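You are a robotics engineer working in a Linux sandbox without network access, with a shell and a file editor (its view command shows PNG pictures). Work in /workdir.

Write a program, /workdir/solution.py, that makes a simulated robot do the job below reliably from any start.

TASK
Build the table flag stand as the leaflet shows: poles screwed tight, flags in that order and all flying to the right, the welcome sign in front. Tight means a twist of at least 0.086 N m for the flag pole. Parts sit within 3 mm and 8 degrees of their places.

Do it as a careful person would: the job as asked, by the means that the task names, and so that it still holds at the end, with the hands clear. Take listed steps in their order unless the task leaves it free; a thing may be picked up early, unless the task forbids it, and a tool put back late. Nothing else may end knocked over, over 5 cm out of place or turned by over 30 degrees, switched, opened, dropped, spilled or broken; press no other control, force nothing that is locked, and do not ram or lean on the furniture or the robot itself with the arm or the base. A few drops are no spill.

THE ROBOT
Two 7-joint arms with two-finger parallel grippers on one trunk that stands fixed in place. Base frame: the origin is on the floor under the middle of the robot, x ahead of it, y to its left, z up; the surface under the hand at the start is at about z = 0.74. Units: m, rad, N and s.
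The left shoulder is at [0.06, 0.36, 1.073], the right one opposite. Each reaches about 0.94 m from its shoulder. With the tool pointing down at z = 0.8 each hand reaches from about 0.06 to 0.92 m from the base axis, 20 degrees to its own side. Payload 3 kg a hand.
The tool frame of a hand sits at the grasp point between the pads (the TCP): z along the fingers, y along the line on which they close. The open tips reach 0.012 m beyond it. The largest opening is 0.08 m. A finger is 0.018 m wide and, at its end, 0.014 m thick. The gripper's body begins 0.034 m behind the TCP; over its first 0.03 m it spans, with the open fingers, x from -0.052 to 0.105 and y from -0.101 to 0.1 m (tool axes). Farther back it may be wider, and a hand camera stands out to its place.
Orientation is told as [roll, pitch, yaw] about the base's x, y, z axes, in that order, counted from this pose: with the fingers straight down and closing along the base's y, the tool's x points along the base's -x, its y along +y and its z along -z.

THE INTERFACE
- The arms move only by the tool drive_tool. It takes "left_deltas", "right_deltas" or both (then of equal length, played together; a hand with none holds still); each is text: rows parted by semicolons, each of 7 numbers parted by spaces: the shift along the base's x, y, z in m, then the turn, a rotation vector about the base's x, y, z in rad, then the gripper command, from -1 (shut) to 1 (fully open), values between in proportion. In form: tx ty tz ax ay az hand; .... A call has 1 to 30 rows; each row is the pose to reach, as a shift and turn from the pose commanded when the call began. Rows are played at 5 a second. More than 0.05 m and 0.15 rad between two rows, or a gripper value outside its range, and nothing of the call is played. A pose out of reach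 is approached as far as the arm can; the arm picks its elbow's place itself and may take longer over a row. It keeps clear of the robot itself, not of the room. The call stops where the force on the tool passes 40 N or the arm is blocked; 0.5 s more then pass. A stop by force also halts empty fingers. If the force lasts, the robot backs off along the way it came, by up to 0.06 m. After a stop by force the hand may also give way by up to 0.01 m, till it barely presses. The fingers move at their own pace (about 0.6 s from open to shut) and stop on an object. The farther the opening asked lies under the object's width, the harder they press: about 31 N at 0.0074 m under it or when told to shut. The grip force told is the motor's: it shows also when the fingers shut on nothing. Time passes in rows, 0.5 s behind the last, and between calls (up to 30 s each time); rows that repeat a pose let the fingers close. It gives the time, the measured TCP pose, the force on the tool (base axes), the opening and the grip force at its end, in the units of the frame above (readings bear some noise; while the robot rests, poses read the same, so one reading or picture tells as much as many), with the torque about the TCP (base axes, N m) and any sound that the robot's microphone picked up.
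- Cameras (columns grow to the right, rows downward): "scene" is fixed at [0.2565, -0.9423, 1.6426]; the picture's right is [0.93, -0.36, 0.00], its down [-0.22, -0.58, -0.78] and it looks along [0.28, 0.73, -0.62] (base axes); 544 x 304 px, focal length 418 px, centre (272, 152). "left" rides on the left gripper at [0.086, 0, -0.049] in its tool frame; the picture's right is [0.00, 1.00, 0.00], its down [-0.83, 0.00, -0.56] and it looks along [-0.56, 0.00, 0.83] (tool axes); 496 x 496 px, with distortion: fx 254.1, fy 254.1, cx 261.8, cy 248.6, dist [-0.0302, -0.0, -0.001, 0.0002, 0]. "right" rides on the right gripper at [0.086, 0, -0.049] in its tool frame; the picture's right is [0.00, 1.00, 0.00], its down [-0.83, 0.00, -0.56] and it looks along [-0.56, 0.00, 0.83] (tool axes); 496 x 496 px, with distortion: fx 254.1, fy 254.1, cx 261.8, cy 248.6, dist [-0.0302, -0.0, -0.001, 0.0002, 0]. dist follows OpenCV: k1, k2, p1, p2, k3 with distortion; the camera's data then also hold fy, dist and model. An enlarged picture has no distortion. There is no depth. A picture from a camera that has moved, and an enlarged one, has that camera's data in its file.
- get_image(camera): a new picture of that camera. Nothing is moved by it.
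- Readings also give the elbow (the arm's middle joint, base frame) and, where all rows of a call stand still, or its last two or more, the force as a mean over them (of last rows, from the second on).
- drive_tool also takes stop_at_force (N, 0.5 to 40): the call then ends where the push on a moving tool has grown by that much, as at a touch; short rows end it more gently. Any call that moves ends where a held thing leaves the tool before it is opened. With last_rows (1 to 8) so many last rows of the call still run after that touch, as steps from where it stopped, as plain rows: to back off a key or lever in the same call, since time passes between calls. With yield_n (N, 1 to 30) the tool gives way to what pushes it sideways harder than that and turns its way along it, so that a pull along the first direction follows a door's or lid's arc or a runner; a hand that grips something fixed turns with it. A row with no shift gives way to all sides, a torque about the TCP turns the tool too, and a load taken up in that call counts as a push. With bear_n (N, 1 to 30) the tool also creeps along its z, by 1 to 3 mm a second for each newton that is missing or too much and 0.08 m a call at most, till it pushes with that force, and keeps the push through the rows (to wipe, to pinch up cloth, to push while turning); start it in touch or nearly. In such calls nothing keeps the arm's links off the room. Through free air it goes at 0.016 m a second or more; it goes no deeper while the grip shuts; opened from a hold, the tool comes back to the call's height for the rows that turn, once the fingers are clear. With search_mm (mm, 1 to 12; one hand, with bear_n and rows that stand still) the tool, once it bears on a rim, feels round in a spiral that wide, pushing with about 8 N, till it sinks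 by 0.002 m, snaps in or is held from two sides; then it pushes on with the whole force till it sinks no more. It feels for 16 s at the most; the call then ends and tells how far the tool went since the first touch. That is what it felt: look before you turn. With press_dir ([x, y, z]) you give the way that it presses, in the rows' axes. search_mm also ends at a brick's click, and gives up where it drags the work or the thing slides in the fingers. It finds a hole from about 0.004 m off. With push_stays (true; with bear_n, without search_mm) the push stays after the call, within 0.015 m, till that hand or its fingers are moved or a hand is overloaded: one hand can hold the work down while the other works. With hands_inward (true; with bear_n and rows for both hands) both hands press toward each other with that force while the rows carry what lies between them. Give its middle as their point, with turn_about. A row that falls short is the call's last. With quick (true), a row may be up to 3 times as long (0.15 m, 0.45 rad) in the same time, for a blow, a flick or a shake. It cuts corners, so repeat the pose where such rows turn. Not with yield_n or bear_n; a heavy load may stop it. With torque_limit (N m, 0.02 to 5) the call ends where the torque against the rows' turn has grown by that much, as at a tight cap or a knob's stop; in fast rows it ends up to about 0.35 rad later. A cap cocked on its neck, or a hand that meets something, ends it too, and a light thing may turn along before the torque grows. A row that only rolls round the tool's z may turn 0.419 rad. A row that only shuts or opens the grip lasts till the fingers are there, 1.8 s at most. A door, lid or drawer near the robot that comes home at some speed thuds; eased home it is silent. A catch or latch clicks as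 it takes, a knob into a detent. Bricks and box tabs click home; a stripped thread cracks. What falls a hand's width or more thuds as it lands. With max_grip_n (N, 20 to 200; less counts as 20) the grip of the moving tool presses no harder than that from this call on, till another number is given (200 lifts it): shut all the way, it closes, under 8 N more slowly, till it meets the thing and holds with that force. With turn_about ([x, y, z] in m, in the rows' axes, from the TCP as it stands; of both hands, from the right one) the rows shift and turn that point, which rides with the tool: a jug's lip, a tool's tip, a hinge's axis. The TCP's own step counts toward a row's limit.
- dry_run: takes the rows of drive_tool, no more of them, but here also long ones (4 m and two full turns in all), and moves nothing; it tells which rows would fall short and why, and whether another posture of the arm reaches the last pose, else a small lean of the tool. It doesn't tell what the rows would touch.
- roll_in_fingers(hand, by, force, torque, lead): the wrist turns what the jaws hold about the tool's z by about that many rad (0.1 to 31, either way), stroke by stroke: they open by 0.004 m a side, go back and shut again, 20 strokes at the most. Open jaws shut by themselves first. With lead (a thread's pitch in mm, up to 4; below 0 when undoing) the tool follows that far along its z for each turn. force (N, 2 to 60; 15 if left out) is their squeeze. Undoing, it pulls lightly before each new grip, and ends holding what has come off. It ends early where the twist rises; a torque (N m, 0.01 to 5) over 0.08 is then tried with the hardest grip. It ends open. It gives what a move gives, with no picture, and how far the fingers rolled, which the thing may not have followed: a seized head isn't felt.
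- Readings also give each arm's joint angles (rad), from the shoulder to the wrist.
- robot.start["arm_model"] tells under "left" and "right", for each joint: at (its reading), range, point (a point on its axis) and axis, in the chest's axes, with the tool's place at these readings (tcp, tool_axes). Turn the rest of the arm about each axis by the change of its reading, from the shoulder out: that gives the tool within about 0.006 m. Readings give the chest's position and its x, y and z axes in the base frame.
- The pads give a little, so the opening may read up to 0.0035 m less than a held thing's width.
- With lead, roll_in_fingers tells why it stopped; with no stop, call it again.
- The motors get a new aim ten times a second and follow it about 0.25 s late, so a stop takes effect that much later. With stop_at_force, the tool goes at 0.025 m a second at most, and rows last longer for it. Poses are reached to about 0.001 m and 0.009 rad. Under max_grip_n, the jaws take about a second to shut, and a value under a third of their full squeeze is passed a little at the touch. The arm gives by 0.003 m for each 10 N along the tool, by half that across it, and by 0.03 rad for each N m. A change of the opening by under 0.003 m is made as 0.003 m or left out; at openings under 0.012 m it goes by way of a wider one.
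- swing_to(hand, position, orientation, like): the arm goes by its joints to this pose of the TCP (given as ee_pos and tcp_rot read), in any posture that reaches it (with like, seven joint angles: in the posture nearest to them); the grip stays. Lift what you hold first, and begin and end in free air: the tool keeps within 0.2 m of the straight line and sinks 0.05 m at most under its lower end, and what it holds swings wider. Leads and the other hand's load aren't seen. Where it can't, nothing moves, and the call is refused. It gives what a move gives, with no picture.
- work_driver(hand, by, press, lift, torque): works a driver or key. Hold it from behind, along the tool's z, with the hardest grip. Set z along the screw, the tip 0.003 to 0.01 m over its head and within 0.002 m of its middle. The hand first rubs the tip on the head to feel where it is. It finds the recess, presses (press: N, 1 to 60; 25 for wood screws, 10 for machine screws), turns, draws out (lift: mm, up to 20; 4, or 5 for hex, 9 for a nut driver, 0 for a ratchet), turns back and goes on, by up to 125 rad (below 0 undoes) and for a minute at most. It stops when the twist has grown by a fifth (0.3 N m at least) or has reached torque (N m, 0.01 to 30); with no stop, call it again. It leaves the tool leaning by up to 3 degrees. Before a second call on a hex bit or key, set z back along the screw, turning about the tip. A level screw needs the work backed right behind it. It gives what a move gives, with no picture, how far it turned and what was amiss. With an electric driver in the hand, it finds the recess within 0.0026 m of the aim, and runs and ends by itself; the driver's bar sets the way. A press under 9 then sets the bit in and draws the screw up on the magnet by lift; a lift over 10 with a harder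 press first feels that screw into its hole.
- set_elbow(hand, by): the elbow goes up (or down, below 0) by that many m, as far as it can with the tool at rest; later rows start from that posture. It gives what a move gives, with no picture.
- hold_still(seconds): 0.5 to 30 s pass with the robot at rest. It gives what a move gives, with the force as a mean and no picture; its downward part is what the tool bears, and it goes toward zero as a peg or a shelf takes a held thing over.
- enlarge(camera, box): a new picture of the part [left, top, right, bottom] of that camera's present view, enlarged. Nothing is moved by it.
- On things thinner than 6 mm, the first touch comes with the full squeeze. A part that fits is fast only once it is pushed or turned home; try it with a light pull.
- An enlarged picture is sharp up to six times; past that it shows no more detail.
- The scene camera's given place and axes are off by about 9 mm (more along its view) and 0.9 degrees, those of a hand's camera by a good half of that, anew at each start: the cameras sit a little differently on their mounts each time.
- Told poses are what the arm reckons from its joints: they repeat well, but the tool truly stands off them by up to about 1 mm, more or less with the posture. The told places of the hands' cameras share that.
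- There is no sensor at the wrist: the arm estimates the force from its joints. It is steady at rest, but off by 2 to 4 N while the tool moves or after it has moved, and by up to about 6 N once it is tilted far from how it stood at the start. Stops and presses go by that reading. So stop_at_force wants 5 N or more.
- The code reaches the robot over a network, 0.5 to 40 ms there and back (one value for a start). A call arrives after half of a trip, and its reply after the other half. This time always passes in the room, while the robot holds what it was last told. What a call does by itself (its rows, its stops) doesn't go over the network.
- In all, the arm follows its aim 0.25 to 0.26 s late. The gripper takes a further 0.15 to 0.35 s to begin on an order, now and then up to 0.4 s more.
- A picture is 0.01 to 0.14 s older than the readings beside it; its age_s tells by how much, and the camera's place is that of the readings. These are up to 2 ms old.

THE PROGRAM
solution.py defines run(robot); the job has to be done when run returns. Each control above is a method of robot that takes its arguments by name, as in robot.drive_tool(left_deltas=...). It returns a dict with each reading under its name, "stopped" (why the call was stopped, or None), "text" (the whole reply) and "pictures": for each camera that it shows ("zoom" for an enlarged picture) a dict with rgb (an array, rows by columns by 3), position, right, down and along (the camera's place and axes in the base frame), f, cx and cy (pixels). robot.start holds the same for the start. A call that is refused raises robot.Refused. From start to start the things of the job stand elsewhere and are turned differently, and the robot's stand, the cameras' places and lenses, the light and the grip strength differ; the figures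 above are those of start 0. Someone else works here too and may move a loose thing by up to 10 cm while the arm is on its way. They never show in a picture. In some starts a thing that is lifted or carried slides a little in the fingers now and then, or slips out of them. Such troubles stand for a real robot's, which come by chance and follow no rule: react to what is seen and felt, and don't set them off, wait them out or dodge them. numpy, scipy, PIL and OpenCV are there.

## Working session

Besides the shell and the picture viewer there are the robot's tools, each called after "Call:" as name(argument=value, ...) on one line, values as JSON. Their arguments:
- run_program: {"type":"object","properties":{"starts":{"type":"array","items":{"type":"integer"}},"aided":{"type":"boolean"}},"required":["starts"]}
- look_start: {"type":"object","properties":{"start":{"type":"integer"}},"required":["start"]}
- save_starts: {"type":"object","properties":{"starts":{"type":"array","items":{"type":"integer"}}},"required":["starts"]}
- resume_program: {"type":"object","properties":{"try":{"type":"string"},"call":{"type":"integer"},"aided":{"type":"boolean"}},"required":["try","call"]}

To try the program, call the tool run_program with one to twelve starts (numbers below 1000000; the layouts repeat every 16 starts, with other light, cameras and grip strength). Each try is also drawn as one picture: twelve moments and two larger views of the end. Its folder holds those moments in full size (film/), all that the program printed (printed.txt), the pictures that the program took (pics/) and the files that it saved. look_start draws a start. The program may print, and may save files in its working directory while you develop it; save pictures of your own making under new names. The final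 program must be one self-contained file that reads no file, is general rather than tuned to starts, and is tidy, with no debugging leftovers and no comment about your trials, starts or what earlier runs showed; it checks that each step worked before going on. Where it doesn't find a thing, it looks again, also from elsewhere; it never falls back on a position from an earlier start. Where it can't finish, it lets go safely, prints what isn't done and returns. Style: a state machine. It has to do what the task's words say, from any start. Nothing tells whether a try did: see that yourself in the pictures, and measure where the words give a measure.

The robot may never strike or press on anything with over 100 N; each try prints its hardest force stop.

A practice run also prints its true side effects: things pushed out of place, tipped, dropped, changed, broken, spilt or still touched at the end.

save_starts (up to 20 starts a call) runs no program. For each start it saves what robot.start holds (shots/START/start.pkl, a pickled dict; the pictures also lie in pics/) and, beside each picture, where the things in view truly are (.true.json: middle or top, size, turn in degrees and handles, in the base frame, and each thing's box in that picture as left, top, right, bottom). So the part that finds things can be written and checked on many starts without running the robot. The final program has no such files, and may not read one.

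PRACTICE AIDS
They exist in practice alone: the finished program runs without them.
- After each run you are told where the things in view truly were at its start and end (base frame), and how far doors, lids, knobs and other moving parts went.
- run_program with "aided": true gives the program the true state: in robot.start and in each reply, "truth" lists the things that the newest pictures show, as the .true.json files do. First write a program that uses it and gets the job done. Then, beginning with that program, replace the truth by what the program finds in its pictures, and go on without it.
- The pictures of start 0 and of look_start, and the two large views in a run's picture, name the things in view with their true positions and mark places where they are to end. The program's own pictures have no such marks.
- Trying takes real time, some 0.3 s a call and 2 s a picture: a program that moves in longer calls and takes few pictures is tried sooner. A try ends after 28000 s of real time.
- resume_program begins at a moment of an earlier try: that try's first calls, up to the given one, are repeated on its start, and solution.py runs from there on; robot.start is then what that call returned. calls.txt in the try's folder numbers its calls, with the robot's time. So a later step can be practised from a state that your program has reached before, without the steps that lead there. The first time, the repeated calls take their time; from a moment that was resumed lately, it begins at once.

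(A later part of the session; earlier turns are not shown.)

Call:
run_program(starts=[0,1,2,3,4,5,6,7,8,10,12,14])

```text
start 0: the program ran to its end; ended at 486 s after 308 calls; force stops 1, the hardest at 40 N; side effects: none; picture: runs/040_start0/film.png
truly, at the start (base frame, m): weighted flag base middle [0.588, 0.048, 0.764], turned -87.0 degrees; rosette middle [0.802, 0.139, 0.744], turned 99.0 degrees; table flag middle [0.893, -0.121, 0.784], turned -98.0 degrees; ball finial middle [0.62, -0.326, 0.755], turned 144.0 degrees; rosette middle [0.727, 0.231, 0.744], turned -109.0 degrees; table flag middle [0.853, -0.116, 0.784], turned -98.0 degrees; ball finial middle [0.691, 0.068, 0.755], turned 54.0 degrees; rosette middle [0.801, 0.243, 0.744], turned -117.0 degrees; table flag middle [0.814, -0.111, 0.784], turned -98.0 degrees; ball finial middle [0.795, 0.073, 0.755], turned -69.0 degrees; rosette middle [0.778, -0.284, 0.744], turned 23.0 degrees; table flag middle [0.774, -0.105, 0.784], turned -98.0 degrees; ball finial middle [0.704, -0.292, 0.755], turned 58.0 degrees; welcome sign middle [0.729, -0.104, 0.764], turned -98.0 degrees; flag pole middle [0.651, 0.403, 0.839], turned 76.0 degrees; flag pole middle [0.719, 0.386, 0.839], turned 76.0 degrees
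truly, at the end (base frame, m): weighted flag base middle [0.588, 0.048, 0.764], turned -87.0 degrees; rosette middle [0.802, 0.139, 0.744], turned 99.0 degrees; table flag middle [0.893, -0.121, 0.784], turned -98.0 degrees; ball finial middle [0.62, -0.326, 0.755], turned 144.0 degrees; rosette middle [0.727, 0.231, 0.744], turned -109.0 degrees; table flag middle [0.853, -0.116, 0.784], turned -98.0 degrees; rosette middle [0.801, 0.243, 0.744], turned -117.0 degrees; table flag middle [0.814, -0.111, 0.784], turned -98.0 degrees; ball finial middle [0.795, 0.073, 0.755], turned -69.0 degrees; rosette middle [0.778, -0.284, 0.744], turned 23.0 degrees; table flag middle [0.774, -0.105, 0.784], turned -98.0 degrees; ball finial middle [0.479, 0.003, 0.748], turned -39.0 degrees; welcome sign middle [0.729, -0.104, 0.764], turned -98.0 degrees; flag pole middle [0.651, 0.403, 0.839], turned 76.0 degrees; flag pole middle [0.719, 0.386, 0.839], turned 76.0 degrees; flag pole middle [0.633, 0.336, 0.839], turned 76.0 degrees
                                                                                                                                                                                                                                                                                                                                                                                                                                                                                                                                                                                                                                                                                                                                                                                                                                                                                                                                                                                                                                                                                                                                                                                                                                                                                                                                                                                                             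                                                                                                                                                                                                                                                                                                                                                                                                                                                                                                                                                                                                                                                                                                                                                                                                                                                                                                                                                  
SUM 308 0 w679 88 DROP finial; 130 PICK_UP; 139 HAND_OVER; 141!HAND_OVER finial: slip; 183 PICK_UP; 191 HAND_OVER; 212!PUT_DOWN finial: slip; 254 PICK_UP; 264!PICK_UP finial: the fingers have a wrong hold of the finial; GIVE UP

start 1: the program ran to its end; ended at 382 s after 228 calls; force stops 1, the hardest at 40 N; side effects: none; picture: runs/040_start1/film.png
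truly, at the start (base frame, m): weighted flag base middle [0.615, 0.15, 0.764], turned -90.0 degrees; rosette middle [0.753, 0.022, 0.744], turned 142.0 degrees; table flag middle [0.842, -0.154, 0.784], turned -89.0 degrees; ball finial middle [0.802, 0.086, 0.755], turned 179.0 degrees; rosette middle [0.815, 0.216, 0.744], turned -113.0 degrees; table flag middle [0.802, -0.155, 0.784], turned -89.0 degrees; ball finial middle [0.547, -0.095, 0.755], turned -16.0 degrees; rosette middle [0.747, 0.233, 0.744], turned 34.0 degrees; table flag middle [0.762, -0.155, 0.784], turned -89.0 degrees; ball finial middle [0.498, 0.045, 0.755], turned -53.0 degrees; rosette middle [0.715, 0.095, 0.744], turned -42.0 degrees; table flag middle [0.722, -0.155, 0.784], turned -89.0 degrees; ball finial middle [0.5, -0.074, 0.755], turned -2.0 degrees; welcome sign middle [0.677, -0.161, 0.764], turned -89.0 degrees; flag pole middle [0.74, 0.482, 0.839], turned 89.0 degrees; flag pole middle [0.81, 0.48, 0.839], turned 89.0 degrees
truly, at the end (base frame, m): weighted flag base middle [0.615, 0.15, 0.764], turned -90.0 degrees; rosette middle [0.753, 0.022, 0.744], turned 142.0 degrees; table flag middle [0.842, -0.154, 0.784], turned -89.0 degrees; ball finial middle [0.802, 0.086, 0.755], turned 179.0 degrees; rosette middle [0.815, 0.216, 0.744], turned -113.0 degrees; table flag middle [0.802, -0.155, 0.784], turned -89.0 degrees; ball finial middle [0.547, -0.095, 0.755], turned -16.0 degrees; rosette middle [0.747, 0.233, 0.744], turned 34.0 degrees; table flag middle [0.762, -0.155, 0.784], turned -89.0 degrees; ball finial middle [0.498, 0.045, 0.755], turned -53.0 degrees; rosette middle [0.715, 0.095, 0.744], turned -42.0 degrees; table flag middle [0.722, -0.155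, 0.784], turned -89.0 degrees; ball finial middle [0.5, -0.074, 0.755], turned -2.0 degrees; welcome sign middle [0.642, -0.174, 0.75], turned -89.0 degrees; flag pole middle [0.74, 0.482, 0.839], turned 89.0 degrees; flag pole middle [0.81, 0.48, 0.839], turned 89.0 degrees
                                                                                                                                                                                                                                                                                                                                                                                                                                                                                                                                                                                                                                                                                                                                                                                                                                                                                                                                                                                                                                                                                                                                                                                                                                                                                                                                                                                                                                                                                                                                                                                                                                                                                                                                                                                                                                                                                                                                                                                                                                                                                                                                                                                                           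                                                                                                                                                                                                                                                                                                                               
SUM 228 0 w542 90 DROP sign; 132 DRAG; 180 DRAG; GIVE UP

start 2: the program ran to its end; ended at 277 s after 187 calls; force stops 0; side effects: none; picture: runs/040_start2/film.png
truly, at the start (base frame, m): weighted flag base middle [0.565, 0.05, 0.764], turned -90.0 degrees; rosette middle [0.789, -0.08, 0.744], turned 72.0 degrees; table flag middle [0.676, -0.258, 0.784], turned -94.0 degrees; ball finial middle [0.648, -0.007, 0.755], turned 20.0 degrees; rosette middle [0.44, 0.037, 0.744], turned -108.0 degrees; table flag middle [0.636, -0.255, 0.784], turned -94.0 degrees; ball finial middle [0.756, 0.088, 0.755], turned 100.0 degrees; rosette middle [0.721, 0.026, 0.744], turned -145.0 degrees; table flag middle [0.596, -0.253, 0.784], turned -94.0 degrees; ball finial middle [0.444, -0.08, 0.755], turned 151.0 degrees; rosette middle [0.647, 0.135, 0.744], turned 76.0 degrees; table flag middle [0.557, -0.25, 0.784], turned -94.0 degrees; ball finial middle [0.745, -0.381, 0.755], turned -72.0 degrees; welcome sign middle [0.511, -0.252, 0.764], turned -94.0 degrees; flag pole middle [0.576, 0.372, 0.839], turned 95.0 degrees; flag pole middle [0.646, 0.378, 0.839], turned 95.0 degrees
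truly, at the end (base frame, m): weighted flag base middle [0.565, 0.05, 0.764], turned -90.0 degrees; rosette middle [0.789, -0.08, 0.744], turned 72.0 degrees; table flag middle [0.676, -0.258, 0.784], turned -94.0 degrees; ball finial middle [0.648, -0.007, 0.755], turned 20.0 degrees; rosette middle [0.44, 0.037, 0.744], turned -108.0 degrees; table flag middle [0.636, -0.255, 0.784], turned -94.0 degrees; ball finial middle [0.756, 0.088, 0.755], turned 100.0 degrees; rosette middle [0.721, 0.026, 0.744], turned -145.0 degrees; table flag middle [0.597, -0.253, 0.784], turned -94.0 degrees; rosette middle [0.647, 0.135, 0.744], turned 76.0 degrees; table flag middle [0.565, -0.24, 0.784], turned -94.0 degrees; ball finial middle [0.745, -0.381, 0.755], turned -72.0 degrees; welcome sign middle [0.511, -0.252, 0.764], turned -94.0 degrees; flag pole middle [0.576, 0.372, 0.839], turned 95.0 degrees; flag pole middle [0.634, 0.377, 0.862], turned 94.0 degrees; flag pole middle [0.582, 0.303, 0.839], turned 95.0 degrees
                                                                                                                                                                                                                                                                                                                                                                                                                                                                                                                                                                                                                                                                                                                                                                                                                                                                                                                                                                                                                                                                                                                                                                                                                                                                                                                                                                                                                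                                                                                                                                                                                                                                                                                                                                                                                                                                                                                                                                                                                                                                                                                                                                                                                                                                                                                                                                                                                                                                                                                                                                        
SUM 187 0 w425 89 DROP flag; 145 DROP pole

start 3: the program ran to its end; ended at 387 s after 239 calls; force stops 0; side effects: none; picture: runs/040_start3/film.png
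truly, at the start (base frame, m): weighted flag base middle [0.565, 0.05, 0.764], turned -90.0 degrees; rosette middle [0.479, -0.007, 0.744], turned -11.0 degrees; table flag middle [0.825, -0.207, 0.784], turned -92.0 degrees; ball finial middle [0.491, -0.393, 0.755], turned -67.0 degrees; rosette middle [0.456, 0.049, 0.744], turned -82.0 degrees; table flag middle [0.785, -0.206, 0.784], turned -92.0 degrees; ball finial middle [0.69, -0.054, 0.755], turned -81.0 degrees; rosette middle [0.719, 0.189, 0.744], turned 124.0 degrees; table flag middle [0.745, -0.204, 0.784], turned -92.0 degrees; ball finial middle [0.789, -0.348, 0.755], turned 88.0 degrees; rosette middle [0.736, -0.018, 0.744], turned -161.0 degrees; table flag middle [0.705, -0.203, 0.784], turned -92.0 degrees; ball finial middle [0.603, -0.361, 0.755], turned 157.0 degrees; welcome sign middle [0.66, -0.206, 0.764], turned -92.0 degrees; flag pole middle [0.729, 0.387, 0.839], turned 62.0 degrees; flag pole middle [0.791, 0.354, 0.839], turned 62.0 degrees
truly, at the end (base frame, m): weighted flag base middle [0.565, 0.05, 0.764], turned -90.0 degrees; rosette middle [0.479, -0.007, 0.744], turned -11.0 degrees; table flag middle [0.825, -0.207, 0.784], turned -92.0 degrees; ball finial middle [0.491, -0.393, 0.755], turned -67.0 degrees; rosette middle [0.456, 0.049, 0.744], turned -82.0 degrees; table flag middle [0.785, -0.206, 0.784], turned -92.0 degrees; ball finial middle [0.69, -0.054, 0.755], turned -81.0 degrees; rosette middle [0.719, 0.189, 0.744], turned 124.0 degrees; table flag middle [0.745, -0.204, 0.784], turned -92.0 degrees; ball finial middle [0.789, -0.348, 0.755], turned 88.0 degrees; rosette middle [0.736, -0.018, 0.744], turned -161.0 degrees; table flag middle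 [0.705, -0.203, 0.784], turned -92.0 degrees; ball finial middle [0.351, 0.0, 0.755], turned -54.0 degrees; welcome sign middle [0.66, -0.206, 0.764], turned -92.0 degrees; flag pole middle [0.729, 0.387, 0.839], turned 62.0 degrees; flag pole middle [0.791, 0.354, 0.839], turned 62.0 degrees
                                                                                                                                                                                                                                                                                                                                                                                                                                                                                                                                                                                                                                                                                                                                                                                                                                                                                                                                                                                                                                                                                                                                                                                                                                                                                                                                                                                                                                                                                                                                                                                                                                                                                                                                                                                                                                                                                                                                                                                                                                                                                                                                                                                         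                                                                                                                                                                                                                                                                                                                                 
SUM 239 0 w569 91 DROP pole; 146 DROP finial; 200 PICK_UP; 209 HAND_OVER

start 4: the program ran to its end; ended at 330 s after 209 calls; force stops 0; side effects: flag finial is still touched; picture: runs/040_start4/film.png
truly, at the start (base frame, m): weighted flag base middle [0.508, 0.063, 0.764], turned -94.0 degrees; rosette middle [0.769, 0.058, 0.744], turned 90.0 degrees; table flag middle [0.82, -0.078, 0.784], turned -94.0 degrees; ball finial middle [0.637, -0.221, 0.755], turned -29.0 degrees; rosette middle [0.64, 0.57, 0.744], turned -47.0 degrees; table flag middle [0.78, -0.075, 0.784], turned -94.0 degrees; ball finial middle [0.581, -0.193, 0.755], turned 134.0 degrees; rosette middle [0.534, 0.409, 0.744], turned 35.0 degrees; table flag middle [0.74, -0.073, 0.784], turned -94.0 degrees; ball finial middle [0.731, -0.234, 0.755], turned 157.0 degrees; rosette middle [0.386, 0.277, 0.744], turned 59.0 degrees; table flag middle [0.7, -0.07, 0.784], turned -94.0 degrees; ball finial middle [0.451, -0.266, 0.755], turned 25.0 degrees; welcome sign middle [0.655, -0.073, 0.764], turned -94.0 degrees; flag pole middle [0.66, 0.457, 0.839], turned 98.0 degrees; flag pole middle [0.729, 0.466, 0.839], turned 98.0 degrees
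truly, at the end (base frame, m): weighted flag base middle [0.508, 0.063, 0.764], turned -94.0 degrees; rosette middle [0.769, 0.058, 0.744], turned 90.0 degrees; table flag middle [0.82, -0.078, 0.784], turned -94.0 degrees; ball finial middle [0.637, -0.221, 0.755], turned -29.0 degrees; rosette middle [0.64, 0.57, 0.744], turned -47.0 degrees; table flag middle [0.78, -0.075, 0.784], turned -94.0 degrees; ball finial middle [0.581, -0.193, 0.755], turned 134.0 degrees; rosette middle [0.534, 0.409, 0.744], turned 35.0 degrees; table flag middle [0.74, -0.073, 0.784], turned -94.0 degrees; ball finial middle [0.731, -0.234, 0.755], turned 157.0 degrees; rosette middle [0.386, 0.277, 0.744], turned 59.0 degrees; table flag middle [0.7, -0.07, 0.784], turned -94.0 degrees; ball finial middle [0.461, -0.284, 1.067], turned 11.0 degrees; welcome sign middle [0.655, -0.073, 0.764], turned -94.0 degrees; flag pole middle [0.663, 0.468, 0.863], turned 97.0 degrees; flag pole middle [0.729, 0.466, 0.839], turned 98.0 degrees
                                                                                                                                                                                                                                                                                                                                                                                                                                                                                                                                                                                                                                                                                                                                                                                                                                                                                                                                                                                                                                                                                                                                                                                                                                                                                                                                                                                                                   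                                                                                                                                                                                                                                                                                                                                                                                                                                                                                                                                                                                                                                                                                                                                                                                                                     
SUM 209 0 w497 93 DROP pole; 149 DROP finial; 191 PICK_UP; 203 HAND_OVER; 203!HAND_OVER finial: the finial can't be handed over; 205 HAND_OVER; 205!HAND_OVER finial: the finial can't be handed over; 207 HAND_OVER; 207!HAND_OVER finial: the finial can't be handed over; 209 HAND_OVER; 209!HAND_OVER finial: the finial can't be handed over; GIVE UP

start 5: the program ran to its end; ended at 357 s after 236 calls; force stops 0; side effects: none; picture: runs/040_start5/film.png
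truly, at the start (base frame, m): weighted flag base middle [0.529, 0.207, 0.764], turned -99.0 degrees; rosette middle [0.651, 0.321, 0.744], turned 83.0 degrees; table flag middle [0.815, 0.03, 0.784], turned -81.0 degrees; ball finial middle [0.518, -0.094, 0.755], turned 101.0 degrees; rosette middle [0.755, 0.259, 0.744], turned 58.0 degrees; table flag middle [0.775, 0.024, 0.784], turned -81.0 degrees; ball finial middle [0.686, 0.149, 0.755], turned 94.0 degrees; rosette middle [0.756, 0.173, 0.744], turned 23.0 degrees; table flag middle [0.736, 0.019, 0.784], turned -81.0 degrees; ball finial middle [0.506, -0.045, 0.755], turned 150.0 degrees; rosette middle [0.816, -0.134, 0.744], turned 175.0 degrees; table flag middle [0.696, 0.013, 0.784], turned -81.0 degrees; ball finial middle [0.736, -0.141, 0.755], turned 37.0 degrees; welcome sign middle [0.653, 0.001, 0.764], turned -81.0 degrees; flag pole middle [0.643, 0.546, 0.839], turned 81.0 degrees; flag pole middle [0.712, 0.534, 0.839], turned 81.0 degrees
truly, at the end (base frame, m): weighted flag base middle [0.529, 0.207, 0.764], turned -99.0 degrees; rosette middle [0.651, 0.321, 0.744], turned 83.0 degrees; table flag middle [0.815, 0.031, 0.784], turned -82.0 degrees; ball finial middle [0.518, -0.094, 0.755], turned 101.0 degrees; rosette middle [0.755, 0.259, 0.744], turned 58.0 degrees; table flag middle [0.775, 0.025, 0.784], turned -82.0 degrees; ball finial middle [0.686, 0.149, 0.755], turned 94.0 degrees; rosette middle [0.756, 0.173, 0.744], turned 23.0 degrees; table flag middle [0.737, 0.019, 0.784], turned -79.0 degrees; ball finial middle [0.506, -0.045, 0.755], turned 150.0 degrees; rosette middle [0.816, -0.134, 0.744], turned 175.0 degrees; table flag middle [0.704, 0.001, 0.784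], turned -88.0 degrees; ball finial middle [0.736, -0.141, 0.755], turned 37.0 degrees; welcome sign middle [0.652, 0.001, 0.764], turned -82.0 degrees; flag pole middle [0.643, 0.546, 0.839], turned 80.0 degrees; flag pole middle [0.712, 0.534, 0.838], turned 81.0 degrees
                                                                                                                                                                                                                                                                                                                                                                                                                                                                                                                                                                                                                                                                                                                                                                                                                                                                                                                                                                                                                                                                                                                                                                                                                                                                                                                                                                                                                                                                                                                                                                                                                                                                                                                                                                                                                                                                                                                                                                                                                                                                                                                                                                                                             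                                                                                                                                                                                                                                                                                                                        
SUM 236 0 w523 91 DROP flag; 131 DRAG; 194 DROP pole; GIVE UP

start 6: the program ran to its end; ended at 501 s after 293 calls; force stops 0; side effects: none; picture: runs/040_start6/film.png
truly, at the start (base frame, m): weighted flag base middle [0.615, 0.2, 0.764], turned -90.0 degrees; rosette middle [0.463, 0.218, 0.744], turned 61.0 degrees; table flag middle [0.86, -0.065, 0.784], turned -90.0 degrees; ball finial middle [0.442, 0.087, 0.755], turned 139.0 degrees; rosette middle [0.79, 0.227, 0.744], turned 175.0 degrees; table flag middle [0.82, -0.065, 0.784], turned -90.0 degrees; ball finial middle [0.397, -0.081, 0.755], turned 82.0 degrees; rosette middle [0.83, 0.37, 0.744], turned -90.0 degrees; table flag middle [0.78, -0.065, 0.784], turned -90.0 degrees; ball finial middle [0.697, -0.233, 0.755], turned -3.0 degrees; rosette middle [0.713, 0.257, 0.744], turned -68.0 degrees; table flag middle [0.74, -0.065, 0.784], turned -90.0 degrees; ball finial middle [0.559, -0.052, 0.755], turned -135.0 degrees; welcome sign middle [0.695, -0.07, 0.764], turned -90.0 degrees; flag pole middle [0.53, 0.584, 0.839], turned 80.0 degrees; flag pole middle [0.599, 0.572, 0.839], turned 80.0 degrees
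truly, at the end (base frame, m): weighted flag base middle [0.615, 0.2, 0.764], turned -90.0 degrees; rosette middle [0.463, 0.218, 0.744], turned 61.0 degrees; table flag middle [0.86, -0.065, 0.784], turned -90.0 degrees; ball finial middle [0.442, 0.087, 0.755], turned 139.0 degrees; rosette middle [0.79, 0.227, 0.744], turned 175.0 degrees; table flag middle [0.82, -0.065, 0.784], turned -90.0 degrees; ball finial middle [0.397, -0.081, 0.755], turned 82.0 degrees; rosette middle [0.83, 0.37, 0.744], turned -90.0 degrees; table flag middle [0.78, -0.065, 0.784], turned -90.0 degrees; ball finial middle [0.353, 0.067, 0.759], turned 103.0 degrees; rosette middle [0.713, 0.257, 0.744], turned -68.0 degrees; table flag middle [0.74, -0.065, 0.784], turned -90.0 degrees; ball finial middle [0.559, -0.052, 0.755], turned -135.0 degrees; welcome sign middle [0.695, -0.07, 0.764], turned -90.0 degrees; flag pole middle [0.53, 0.584, 0.839], turned 80.0 degrees; flag pole middle [0.599, 0.572, 0.839], turned 80.0 degrees
                                                                                                                                                                                                                                                                                                                                                                                                                                                                                                                                                                                                                                                                                                                                                                                                                                                                                                                                                                                                                                                                                                                                                                                                                                                                                                                                                                                                                     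                                                                                                                                                                                                                                                                                                                                                                                                                                                                                                                                                                                                                                                                                                                                                                                                                                                                             
SUM 293 0 w698 89 DROP finial; 143 PICK_UP; 152 HAND_OVER; 164!HAND_OVER finial: the left arm did not arrive (it fell short); 167 HAND_OVER; 170!HAND_OVER finial: slip; 212 PICK_UP; 224 HAND_OVER; 227!HAND_OVER finial: slip; 281 PICK_UP; 292 HAND_OVER; 293!HAND_OVER finial: slip; GIVE UP

start 7: the program ran to its end; ended at 672 s after 362 calls; force stops 0; side effects: none; picture: runs/040_start7/film.png
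truly, at the start (base frame, m): weighted flag base middle [0.623, 0.214, 0.764], turned -89.0 degrees; rosette middle [0.572, 0.587, 0.744], turned -50.0 degrees; table flag middle [0.858, -0.062, 0.784], turned -88.0 degrees; ball finial middle [0.565, -0.147, 0.755], turned -61.0 degrees; rosette middle [0.718, 0.198, 0.744], turned -115.0 degrees; table flag middle [0.818, -0.064, 0.784], turned -88.0 degrees; ball finial middle [0.543, 0.006, 0.755], turned 44.0 degrees; rosette middle [0.813, 0.128, 0.744], turned 60.0 degrees; table flag middle [0.778, -0.065, 0.784], turned -88.0 degrees; ball finial middle [0.638, -0.05, 0.755], turned 146.0 degrees; rosette middle [0.494, 0.375, 0.744], turned 93.0 degrees; table flag middle [0.738, -0.067, 0.784], turned -88.0 degrees; ball finial middle [0.777, -0.205, 0.755], turned -171.0 degrees; welcome sign middle [0.693, -0.074, 0.764], turned -88.0 degrees; flag pole middle [0.655, 0.525, 0.839], turned 90.0 degrees; flag pole middle [0.725, 0.525, 0.839], turned 90.0 degrees
truly, at the end (base frame, m): weighted flag base middle [0.623, 0.214, 0.764], turned -89.0 degrees; rosette middle [0.572, 0.587, 0.744], turned -50.0 degrees; table flag middle [0.858, -0.062, 0.784], turned -88.0 degrees; ball finial middle [0.565, -0.147, 0.755], turned -61.0 degrees; rosette middle [0.718, 0.198, 0.744], turned -115.0 degrees; table flag middle [0.818, -0.064, 0.784], turned -88.0 degrees; ball finial middle [0.469, 0.06, 0.755], turned -155.0 degrees; rosette middle [0.813, 0.128, 0.744], turned 60.0 degrees; table flag middle [0.778, -0.065, 0.784], turned -88.0 degrees; ball finial middle [0.638, -0.05, 0.755], turned 146.0 degrees; rosette middle [0.494, 0.375, 0.744], turned 93.0 degrees; table flag middle [0.738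, -0.067, 0.784], turned -88.0 degrees; ball finial middle [0.777, -0.205, 0.755], turned -171.0 degrees; welcome sign middle [0.693, -0.074, 0.764], turned -88.0 degrees; flag pole middle [0.655, 0.525, 0.839], turned 90.0 degrees; flag pole middle [0.41, -0.001, 0.832], turned -155.0 degrees
                                                                                                                                                                                                                                                                                                                                                                                                                                                                                                                                                                                                                                                                                                                                                                                                                                                                                                                                                                                                                                                                                                                                                                                                                                                                                                                                                                                                                                                                                                                                                                                                                                                                                                                                                                                                                                                                                                                                                                                                                                                                                                                                                                                         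                                                                                                                                                                                                                                                                                 
SUM 362 0 w969 93 DROP pole; 135 PICK_UP; 145 HAND_OVER; 189 DROP finial; 231 DRAG; 276 DRAG; 324 PICK_UP; 332 HAND_OVER

start 8: the program ran to its end; ended at 280 s after 187 calls; force stops 0; side effects: none; picture: runs/040_start8/film.png
truly, at the start (base frame, m): weighted flag base middle [0.565, 0.1, 0.764], turned -90.0 degrees; rosette middle [0.699, 0.16, 0.744], turned -140.0 degrees; table flag middle [0.821, -0.168, 0.784], turned -92.0 degrees; ball finial middle [0.361, 0.008, 0.755], turned -153.0 degrees; rosette middle [0.476, -0.011, 0.744], turned -75.0 degrees; table flag middle [0.781, -0.167, 0.784], turned -92.0 degrees; ball finial middle [0.709, 0.071, 0.755], turned 173.0 degrees; rosette middle [0.756, -0.003, 0.744], turned -84.0 degrees; table flag middle [0.741, -0.165, 0.784], turned -92.0 degrees; ball finial middle [0.475, -0.06, 0.755], turned 43.0 degrees; rosette middle [0.68, -0.047, 0.744], turned -122.0 degrees; table flag middle [0.701, -0.164, 0.784], turned -92.0 degrees; ball finial middle [0.629, -0.272, 0.755], turned -147.0 degrees; welcome sign middle [0.656, -0.168, 0.764], turned -92.0 degrees; flag pole middle [0.563, 0.473, 0.839], turned 50.0 degrees; flag pole middle [0.617, 0.429, 0.839], turned 50.0 degrees
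truly, at the end (base frame, m): weighted flag base middle [0.565, 0.1, 0.764], turned -90.0 degrees; rosette middle [0.699, 0.16, 0.744], turned -140.0 degrees; table flag middle [0.821, -0.168, 0.784], turned -92.0 degrees; ball finial middle [0.361, 0.008, 0.755], turned -153.0 degrees; rosette middle [0.476, -0.011, 0.744], turned -75.0 degrees; table flag middle [0.781, -0.167, 0.784], turned -92.0 degrees; ball finial middle [0.709, 0.071, 0.755], turned 173.0 degrees; rosette middle [0.756, -0.003, 0.744], turned -84.0 degrees; table flag middle [0.741, -0.165, 0.784], turned -92.0 degrees; ball finial middle [0.475, -0.06, 0.755], turned 43.0 degrees; rosette middle [0.68, -0.047, 0.744], turned -122.0 degrees; table flag middle [0.693, -0.157, 0.784], turned -92.0 degrees; ball finial middle [0.629, -0.272, 0.755], turned -147.0 degrees; welcome sign middle [0.656, -0.168, 0.764], turned -92.0 degrees; flag pole middle [0.563, 0.473, 0.839], turned 50.0 degrees; flag pole middle [0.628, 0.42, 0.863], turned 50.0 degrees
                                                                                                                                                                                                                                                                                                                                                                                                                                                                                                                                                                                                                                                                                                                                                                                                                                                                                                                                                                                                                                                                                                                                                                                                                                                                                                                                                                                                         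                                                                                                                                                                                                                                                                                                                                                                                                                                                                                                                                                                                                                                                                                                                                                                                                                                                                                                                                                                                                                                                                                                                                               
SUM 187 0 w384 89 DROP flag; 145 DROP pole

start 10: the program ran to its end; ended at 467 s after 286 calls; force stops 0; side effects: none; picture: runs/040_start10/film.png
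truly, at the start (base frame, m): weighted flag base middle [0.423, -0.127, 0.764], turned 101.0 degrees; rosette middle [0.825, 0.021, 0.744], turned 102.0 degrees; table flag middle [0.812, -0.25, 0.784], turned -92.0 degrees; ball finial middle [0.623, -0.383, 0.755], turned -107.0 degrees; rosette middle [0.731, 0.425, 0.744], turned -57.0 degrees; table flag middle [0.772, -0.248, 0.784], turned -92.0 degrees; ball finial middle [0.898, -0.117, 0.755], turned 120.0 degrees; rosette middle [0.589, 0.215, 0.744], turned 47.0 degrees; table flag middle [0.732, -0.246, 0.784], turned -92.0 degrees; ball finial middle [0.669, -0.407, 0.755], turned 31.0 degrees; rosette middle [0.717, -0.028, 0.744], turned -71.0 degrees; table flag middle [0.692, -0.245, 0.784], turned -92.0 degrees; ball finial middle [0.527, -0.504, 0.755], turned -1.0 degrees; welcome sign middle [0.647, -0.248, 0.764], turned -92.0 degrees; flag pole middle [0.738, 0.272, 0.839], turned 81.0 degrees; flag pole middle [0.807, 0.261, 0.839], turned 81.0 degrees
truly, at the end (base frame, m): weighted flag base middle [0.423, -0.127, 0.764], turned 101.0 degrees; rosette middle [0.825, 0.021, 0.744], turned 102.0 degrees; table flag middle [0.812, -0.25, 0.784], turned -92.0 degrees; rosette middle [0.731, 0.425, 0.744], turned -57.0 degrees; table flag middle [0.772, -0.248, 0.784], turned -92.0 degrees; ball finial middle [0.898, -0.117, 0.755], turned 120.0 degrees; rosette middle [0.589, 0.215, 0.744], turned 47.0 degrees; table flag middle [0.732, -0.246, 0.784], turned -92.0 degrees; rosette middle [0.717, -0.028, 0.744], turned -71.0 degrees; table flag middle [0.687, -0.239, 0.784], turned -88.0 degrees; welcome sign middle [0.647, -0.248, 0.764], turned -92.0 degrees; flag pole middle [0.529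, 0.0, 0.832], turned 94.0 degrees; flag pole middle [0.807, 0.26, 0.839], turned 80.0 degrees; flag pole middle [0.727, 0.203, 0.839], turned 80.0 degrees; flag pole middle [0.796, 0.191, 0.839], turned 81.0 degrees; flag holder middle [0.729, -0.252, 0.761], turned -92.0 degrees
                                                                                                                                                                                                                                                                                                                                                                                                                                                                                                                                                                                                                                                                                                                                                                                                                                                                                                                                                                                                                                                                                                                                                                                                                                                                                                                                                                                                                                                                                                                                                                                                                                                                                                                                                                                                                                                                                                                                                                                                                                                                                                                                                                                                      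                                                                                                                                                                                                                                                    
SUM 286 0 w667 53!CALIBRATE None: the pictures of the left camera do not agree; 145 DROP flag; 200 DROP pole; 242 PICK_UP; 252 HAND_OVER

start 12: the program ran to its end; ended at 370 s after 230 calls; force stops 0; side effects: none; picture: runs/040_start12/film.png
truly, at the start (base frame, m): weighted flag base middle [0.491, 0.195, 0.764], turned 67.0 degrees; rosette middle [0.521, 0.441, 0.744], turned 65.0 degrees; table flag middle [0.819, -0.099, 0.784], turned -90.0 degrees; ball finial middle [0.681, 0.286, 0.755], turned -149.0 degrees; rosette middle [0.658, 0.112, 0.744], turned 22.0 degrees; table flag middle [0.779, -0.099, 0.784], turned -90.0 degrees; ball finial middle [0.489, -0.102, 0.755], turned 175.0 degrees; rosette middle [0.462, -0.051, 0.744], turned 81.0 degrees; table flag middle [0.739, -0.1, 0.784], turned -90.0 degrees; ball finial middle [0.761, 0.072, 0.755], turned 139.0 degrees; rosette middle [0.734, 0.279, 0.744], turned -85.0 degrees; table flag middle [0.699, -0.1, 0.784], turned -90.0 degrees; ball finial middle [0.503, -0.168, 0.755], turned -25.0 degrees; welcome sign middle [0.654, -0.106, 0.764], turned -90.0 degrees; flag pole middle [0.684, 0.479, 0.839], turned 87.0 degrees; flag pole middle [0.754, 0.476, 0.839], turned 87.0 degrees
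truly, at the end (base frame, m): weighted flag base middle [0.491, 0.195, 0.764], turned 67.0 degrees; rosette middle [0.521, 0.441, 0.744], turned 65.0 degrees; table flag middle [0.819, -0.099, 0.784], turned -90.0 degrees; ball finial middle [0.681, 0.286, 0.755], turned -149.0 degrees; rosette middle [0.658, 0.112, 0.744], turned 22.0 degrees; table flag middle [0.779, -0.099, 0.784], turned -90.0 degrees; ball finial middle [0.489, -0.102, 0.755], turned 175.0 degrees; rosette middle [0.462, -0.051, 0.744], turned 81.0 degrees; table flag middle [0.739, -0.1, 0.784], turned -90.0 degrees; ball finial middle [0.761, 0.072, 0.755], turned 139.0 degrees; rosette middle [0.734, 0.279, 0.744], turned -85.0 degrees; table flag middle [0.699, -0.1, 0.784], turned -90.0 degrees; ball finial middle [0.35, -0.03, 0.755], turned -35.0 degrees; welcome sign middle [0.654, -0.106, 0.764], turned -90.0 degrees; flag pole middle [0.674, 0.49, 0.863], turned 88.0 degrees; flag pole middle [0.754, 0.476, 0.839], turned 87.0 degrees
                                                                                                                                                                                                                                                                                                                                                                                                                                                                                                                                                                                                                                                                                                                                                                                                                                                                                                                                                                                                                                                                                                                                                                                                                                                                                                                                                                                                                  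                                                                                                                                                                                                                                                                                                                                                                                                                                                                                                                                                                                                                                                                                                                                                                                                                                                                                                                                                                                                                                                                                                        
SUM 230 0 w552 91 DROP pole; 146 DROP finial; 188 PICK_UP; 199 HAND_OVER

start 14: the program ran to its end; ended at 273 s after 187 calls; force stops 0; side effects: none; picture: runs/040_start14/film.png
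truly, at the start (base frame, m): weighted flag base middle [0.517, 0.092, 0.764], turned -21.0 degrees; rosette middle [0.518, 0.276, 0.744], turned 73.0 degrees; table flag middle [0.773, -0.125, 0.784], turned -91.0 degrees; ball finial middle [0.592, -0.24, 0.755], turned 111.0 degrees; rosette middle [0.711, 0.281, 0.744], turned 53.0 degrees; table flag middle [0.733, -0.125, 0.784], turned -91.0 degrees; ball finial middle [0.752, -0.002, 0.755], turned 6.0 degrees; rosette middle [0.639, 0.281, 0.744], turned 38.0 degrees; table flag middle [0.693, -0.125, 0.784], turned -91.0 degrees; ball finial middle [0.741, 0.082, 0.755], turned -93.0 degrees; rosette middle [0.802, 0.161, 0.744], turned 115.0 degrees; table flag middle [0.653, -0.124, 0.784], turned -91.0 degrees; ball finial middle [0.544, -0.121, 0.755], turned -33.0 degrees; welcome sign middle [0.608, -0.129, 0.764], turned -91.0 degrees; flag pole middle [0.626, 0.471, 0.839], turned 100.0 degrees; flag pole middle [0.694, 0.484, 0.839], turned 100.0 degrees
truly, at the end (base frame, m): weighted flag base middle [0.517, 0.092, 0.764], turned -21.0 degrees; rosette middle [0.518, 0.276, 0.744], turned 73.0 degrees; table flag middle [0.773, -0.125, 0.784], turned -91.0 degrees; ball finial middle [0.592, -0.24, 0.755], turned 111.0 degrees; rosette middle [0.711, 0.281, 0.744], turned 53.0 degrees; table flag middle [0.733, -0.125, 0.784], turned -91.0 degrees; ball finial middle [0.752, -0.002, 0.755], turned 6.0 degrees; rosette middle [0.639, 0.281, 0.744], turned 38.0 degrees; table flag middle [0.693, -0.125, 0.784], turned -91.0 degrees; ball finial middle [0.741, 0.082, 0.755], turned -93.0 degrees; rosette middle [0.802, 0.161, 0.744], turned 115.0 degrees; table flag middle [0.663, -0.127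, 0.784], turned -92.0 degrees; ball finial middle [0.544, -0.121, 0.755], turned -33.0 degrees; welcome sign middle [0.608, -0.129, 0.764], turned -91.0 degrees; flag pole middle [0.626, 0.471, 0.839], turned 100.0 degrees; flag pole middle [0.694, 0.484, 0.839], turned 100.0 degrees
                                                                                                                                                                                                                                                                                                                                                                                                                                                                                                                                                                                                                                                                                                                                                                                                                                                                                                                                                                                                                                                                                                                                                                                                                                                                                                                                                                                                                                                                                                                                                                                                                                                                                                                                                                                                                                                                                                                                                                                                                                                                                                                                                                                                  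                                                                                                                                                                                                                                                                                                                                                      
SUM 187 0 w415 90 DROP flag; 145 DROP pole
```

```bash
cd /workdir; for s in 0 6; do echo "######## $s"; sed -n '/^DROP/,$p' runs/040_start$s/printed.txt | grep -v '^ *$' | cut -c1-250 | grep -v "SUM"; done
```

```text
######## 0
DROP finial
== 88 RECOVER t138 w168
== 90 SURVEY t142 w176
== 118 SEARCH t177 w237
  fit_130_2 q0.77 d[ 0.28 -0.64  0.13] r[-64. -35.  -0.]
  fit_130_3 q0.40 d[ 0.07 -0.1   2.3 ] r[  9. -11.   0.]
  fit_130_4 q0.77 d[ 0.01 -0.02  0.  ] r[-2. -1. -0.]
  fit_130_5 q0.40 d[ 0.04 -0.03  0.01] r[-2. -2.  0.]
  locate 130 finial [ 0.71 -0.29  0.74] (array([ 0.71, -0.27,  0.75]), 86)
   B finial  None [0.706, -0.291, 0.748] -78 lean 86 
== 130 CHOOSE t194 w269
== 130 PICK_UP t194 w272 finial None right 2.3 [-1.17  7.84  0.9 ] tilt 12 w13 
  fit_134_6 q0.94 d[ 1.04 -0.04  0.47] r[-4. -3. -0.]
  #136 drive r n5 {'stop_at_force': 9} p[712.4, -274.5, 759.4] F[2.1, -0.6, -0.1] T[0.04, 0.3, -0.06] op23.2 g0  
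  #137 drive r n8 {'stop_at_force': 7} p[711.2, -275.2, 754.0] F[1.2, 2.2, 0.7] T[-0.1, 0.18, -0.03] op23.2 g0  
== 139 CHOOSE t215 w296
== 139 HAND_OVER t215 w296
  #141 swing r n1  p[492.6, -138.3, 1067.6] F[0.0, 0.8, -0.7] T[-0.14, 0.0, -0.08] op0.0 g24 stopped (right hand): the held thing left the tool; the comm {'heard': 'thud'}
!! 141 HAND_OVER: the part has slipped out of the right hand ['hand_over', 'travel', 'swing_over', 'swing_to', 'call']
   text: ['heard: thud', 'stopped (right hand): the held thing left the tool; the commanded pose is now the measured one'] [[-0.67, -0.543, -0.005, 2.477, 0.0, 1.206, -0.677], [0.457, -0.176, 0.016, 2.279, 0.002, 1.037, 1.272]]
== 141 RECOVER t227 w321
== 143 SURVEY t232 w325
== 171 SEARCH t264 w385
  fit_183_7 q0.82 d[-0.64  1.08 -0.18] r[35. 19.  0.]
  fit_183_8 q0.30 d[-0.71 -1.96  1.78] r[-55.  16.  -0.]
  fit_183_9 q0.82 d[-0.01  0.02 -0.02] r[2. 1. 0.]
  fit_183_10 q0.30 d[-0.12 -0.56  0.  ] r[-32.   5.  -0.]
  locate 183 finial [ 0.49 -0.1   0.74] (array([ 0.47, -0.11,  0.75]), 85)
   B finial  None [0.483, -0.1, 0.748] -145 lean 85 
== 183 CHOOSE t281 w414
== 183 PICK_UP t281 w416 finial None right 2.4 [ 2.4  -5.48  2.49] tilt 0 w13 
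  fit_186_11 q0.94 d[0.96 0.52 0.69] r[-2.  1. -0.]
  #188 drive r n5 {'stop_at_force': 9} p[471.3, -106.9, 758.0] F[-0.3, 1.2, -0.7] T[-0.06, 0.11, 0.05] op23.2 g0  
  #189 drive r n8 {'stop_at_force': 7} p[471.6, -106.4, 752.3] F[0.5, 0.1, 0.8] T[0.01, 0.09, 0.03] op23.2 g0 stopped in row 8 (right hand): the force on the tool changed 
== 191 CHOOSE t300 w441
== 191 HAND_OVER t300 w441
  fit_201_12 q0.99 d[-0.02  0.33 -0.65] r[4. 5. 1.]
  #204 drive l n5 {'stop_at_force': 9} p[446.0, 8.9, 905.8] F[0.2, 0.7, -2.0] T[-0.08, -0.05, 0.05] op31.9 g0  
  #205 drive l n7 {'stop_at_force': 7} p[447.5, 6.7, 899.7] F[0.8, -0.6, 0.0] T[0.08, 0.06, -0.01] op31.9 g0  
  #208 drive r n9 {'stop_at_force': 12} p[468.1, -39.2, 896.2] F[2.3, 2.6, -0.4] T[-0.31, 0.23, 0.16] op22.4 g0  
== 209 CHOOSE t344 w515
== 209 PUT_DOWN t344 w515
  #210 drive r n14  p[509.8, -129.1, 1059.8] F[-0.1, 1.8, -0.9] T[-0.15, 0.11, 0.03] op22.4 g0 stopped in row 11 (left hand): the held thing left the tool; {'heard': 'thud'}
!! 212 PUT_DOWN: the part has slipped out of the left hand ['put_down', 'travel', 'swing_over', 'play', 'call']
   text: ["left joints allow a turn about the tool's z of: [3.316, -2.269]"] [[0.733, -0.059, 0.005, 2.169, 0.003, 1.03, -0.305], [-0.67, -0.539, -0.003, 2.473, -0.002, 1.211, -0.675]]
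== 212 RECOVER t352 w527
== 214 SURVEY t357 w532
== 240 SEARCH t384 w567
  fit_254_13 q0.89 d[ 0.86 -0.44  0.07] r[-47. -62.  -0.]
  fit_254_14 q0.37 d[-0.55 -1.2   2.16] r[ 3. 19. -0.]
  fit_254_15 q0.90 d[ 0.01 -0.02  0.01] r[-2. -1. -0.]
  fit_254_16 q0.40 d[-0.27 -0.1   0.03] r[-2. 13. -0.]
  locate 254 finial [0.48 0.01 0.74] (array([ 0.46, -0.01,  0.75]), 84)
   B finial  None [0.478, 0.005, 0.748] 54 lean 84 
== 254 CHOOSE t405 w590
== 254 PICK_UP t405 w593 finial None right 2.6 [-2.4   5.46  2.68] tilt 0 w13 
  fit_260_17 q0.94 d[-1.35 -0.89  0.03] r[ 6.  2. -0.]
  #262 drive r n5 {'stop_at_force': 9} p[468.1, -5.6, 757.9] F[1.1, 0.8, -1.6] T[-0.03, 0.28, 0.04] op22.4 g0  
  #263 drive r n8 {'stop_at_force': 7} p[468.2, -5.7, 752.2] F[-0.7, -1.4, 3.4] T[-0.02, 0.19, 0.03] op22.4 g0  
  #264 drive r n5  p[468.3, -5.5, 752.5] F[0.4, 1.0, 0.8] T[-0.11, 0.1, -0.07] op19.0 g3 stopped in row 1 (right hand): the force on the tool passed  {'stops so far': '1, the hardest at 40 N'}
!! 264 PICK_UP: the fingers have a wrong hold of the finial ['pick_up']
   text: ["right joints allow a turn about the tool's z of: [2.793, -4.363]", 'stops so far: 1, the hardest at 40 N', 'stopped in row 1 (right hand): the force on the tool passed its limit at 40 N (the readings are from after the stop); the commanded
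== 264 RECOVER t429 w612
== 266 SURVEY t433 w615
== 294 SEARCH t465 w653
  fit_308_18 q0.78 d[-0.9   2.19  0.26] r[138.  56.   0.]
  fit_308_19 q0.39 d[0.24 0.71 2.09] r[ 41. -11.   0.]
  fit_308_20 q0.83 d[-0.04  0.44 -0.03] r[22.  2. -0.]
  fit_308_21 q0.39 d[0.33 0.92 0.13] r[ 46. -17.  -0.]
  locate 308 finial [0.48 0.01 0.74] (array([ 0.47, -0.01,  0.75]), 85)
   B finial  None [0.478, 0.005, 0.748] -133 lean 85 
== 308 CHOOSE t486 w673
######## 6
DROP finial
== 89 RECOVER t143 w159
== 91 SURVEY t148 w162
== 119 SEARCH t178 w205
  fit_131_2 q0.52 d[ 0.4  -0.52 -0.39] r[-18. -16.  -0.]
  fit_131_3 q0.35 d[0.61 0.65 2.4 ] r[105. -37.   0.]
  fit_131_4 q0.51 d[0.   0.05 0.03] r[ 0. -1.  0.]
  fit_131_5 q0.35 d[ 0.49  1.12 -0.03] r[ 57. -24.   0.]
  locate 131 finial [ 0.7  -0.24  0.74] None
  fit_143_6 q0.76 d[ 0.72 -1.38  0.08] r[-96. -55.   0.]
  fit_143_7 q0.33 d[-0.09 -0.17  2.46] r[21. -5.  0.]
  fit_143_8 q0.76 d[ 0.03 -0.04  0.02] r[-3. -2. -0.]
  fit_143_9 q0.33 d[ 0.2   0.33 -0.04] r[15. -3. -0.]
  locate 143 finial [ 0.7  -0.21  0.74] (array([ 0.7 , -0.22,  0.75]), 83)
   B finial  None [0.702, -0.234, 0.748] -59 lean 83 
== 143 CHOOSE t214 w268
== 143 PICK_UP t214 w278 finial None right 2.6 [-1.38  5.82  1.47] tilt 12 w13 
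  fit_146_10 q0.94 d[ 0.76 -0.03  1.57] r[-3.  5.  1.]
  #149 drive r n5 {'stop_at_force': 9} p[701.3, -219.1, 758.6] F[-1.8, 0.1, -0.7] T[-0.36, -0.23, 0.03] op22.9 g0  
  #150 drive r n8 {'stop_at_force': 7} p[702.0, -219.8, 754.0] F[-3.0, -0.1, -0.7] T[-0.27, -0.38, 0.19] op22.9 g0 stopped in row 8 (right hand): the force on the tool changed 
== 152 CHOOSE t242 w311
== 152 HAND_OVER t242 w311
  fit_162_11 q0.98 d[-0.74  0.97 -0.94] r[35.  2.  1.]
!! 164 HAND_OVER: the left arm did not arrive (it fell short) ['hand_over', 'reach_in', 'move', 'follow']
   text: ['left hand out of reach, approached as far as the arm can: row 3 (row 3: joint 1, 6, 7 at its end (1 is at the shoulder); short by 0.01 m and 0.0 rad)', "left joints allow a turn about the tool's z of: [0.0, -5.934]"] [[2.861, -0.73, -1.937
== 164 RECOVER t272 w376
== 167 CHOOSE t280 w389
== 167 HAND_OVER t280 w389
  #170 drive r n12  p[482.6, -192.0, 1032.8] F[2.6, 0.0, 2.1] T[-0.15, 0.16, -0.12] op0.0 g21 stopped in row 4 (right hand): the held thing left the tool; {'heard': 'thud'}
!! 170 HAND_OVER: the part has slipped out of the right hand ['hand_over', 'travel', 'swing_over', 'play', 'call']
   text: ["right joints allow a turn about the tool's z of: [1.047, -4.538]", 'heard: thud', 'stopped in row 4 (right hand): the held thing left the tool; the commanded pose is now the measured one'] [[-0.672, -0.543, -0.002, 2.477, 0.0, 1.206, -0.67
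== 170 RECOVER t291 w412
== 172 SURVEY t296 w417
== 200 SEARCH t329 w475
  fit_212_12 q0.89 d[-0.65  0.57 -0.52] r[-27.  15.   0.]
  fit_212_13 q0.35 d[-0.43 -1.3   2.93] r[ 43. -29.  -0.]
  fit_212_14 q0.88 d[ 0.02 -0.03 -0.  ] r[-1.  0.  0.]
  fit_212_15 q0.34 d[ 0.32  0.56 -0.01] r[ 26. -17.   0.]
  locate 212 finial [ 0.47 -0.17  0.74] (array([ 0.46, -0.15,  0.75]), 84)
   B finial  None [0.472, -0.169, 0.748] -43 lean 84 
== 212 CHOOSE t346 w504
== 212 PICK_UP t346 w513 finial None left 2.2 [-1.43  5.8   2.59] tilt 0 w13 
  fit_218_16 q0.94 d[ 1.25 -0.15  2.48] r[ 5.  1. -0.]
  #221 drive l n5 {'stop_at_force': 9} p[468.4, -157.8, 758.9] F[-0.1, 1.0, -1.1] T[-0.12, 0.08, -0.02] op23.2 g0  
  #222 drive l n9 {'stop_at_force': 7} p[468.5, -157.1, 752.7] F[-1.9, 3.3, 4.7] T[-0.3, 0.0, 0.13] op23.2 g0  
== 224 CHOOSE t376 w542
== 224 HAND_OVER t376 w542
  #227 drive l n16  p[450.9, 10.7, 985.8] F[-0.5, 2.4, -0.8] T[-0.32, 0.0, 0.15] op0.0 g20 stopped in row 10 (left hand): the held thing left the tool; {'heard': 'thud'}
!! 227 HAND_OVER: the part has slipped out of the left hand ['hand_over', 'travel', 'follow', 'play', 'call']
   text: ["left joints allow a turn about the tool's z of: [1.571, -4.014]", 'heard: thud', 'stopped in row 10 (left hand): the held thing left the tool; the commanded pose is now the measured one'] [[0.799, -0.04, -0.147, 2.456, 1.232, 0.592, -1.941
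== 227 RECOVER t391 w571
== 229 SURVEY t395 w574
== 255 SEARCH t424 w617
  fit_269_17 q0.53 d[ 0.92 -1.02 -0.02] r[-67. -23.  -0.]
  fit_269_18 q0.34 d[ 0.26 -0.26  1.56] r[-37.  13.   0.]
  fit_269_19 q0.55 d[ 0.08 -0.26  0.  ] r[-29.  -6.   0.]
  fit_269_20 q0.36 d[-0.15 -0.58  0.06] r[-26.   7.  -0.]
  locate 269 finial [0.39 0.04 0.74] None
  fit_281_21 q0.30 d[ 0.62 -0.23  0.77] r[-36. -61.  -0.]
  fit_281_22 q0.77 d[-2.91 -1.23  0.73] r[-80. 219.   0.]
  fit_281_23 q0.30 d[ 0.57 -0.44  0.07] r[-30. -48.   0.]
  fit_281_24 q0.75 d[-0.13 -0.03 -0.05] r[-2.  9. -0.]
  locate 281 finial [0.45 0.01 0.74] (array([0.37, 0.05, 0.75]), 84)
   B finial  None [0.386, 0.04, 0.748] 139 lean 84 
== 281 CHOOSE t464 w659
== 281 PICK_UP t464 w662 finial None right 2.5 [7.22 3.34 1.17] tilt 12 w13 
  fit_287_25 q0.95 d[-0.25  0.46  0.14] r[-4.  1. -0.]
  #289 drive r n5 {'stop_at_force': 9} p[372.9, 50.5, 759.8] F[-1.6, 0.2, 1.8] T[-0.11, -0.25, 0.08] op22.9 g0  
  #290 drive r n8 {'stop_at_force': 7} p[374.0, 49.3, 754.0] F[-1.8, -1.4, 6.1] T[-0.35, -0.12, 0.11] op23.2 g1  
== 292 CHOOSE t493 w685
== 292 HAND_OVER t493 w685
  #293 drive r n13  p[373.9, 49.4, 1043.9] F[-2.2, 1.2, -1.0] T[-0.18, -0.23, -0.04] op0.0 g19 stopped in row 11 (right hand): the held thing left the tool {'heard': 'thud'}
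!! 293 HAND_OVER: the part has slipped out of the right hand ['hand_over', 'travel', 'swing_over', 'play', 'call']
   text: ["right joints allow a turn about the tool's z of: [3.316, -2.269]", 'heard: thud', 'stopped in row 11 (right hand): the held thing left the tool; the commanded pose is now the measured one'] [[-0.674, -0.541, 0.0, 2.477, 0.0, 1.206, -0.675]
```

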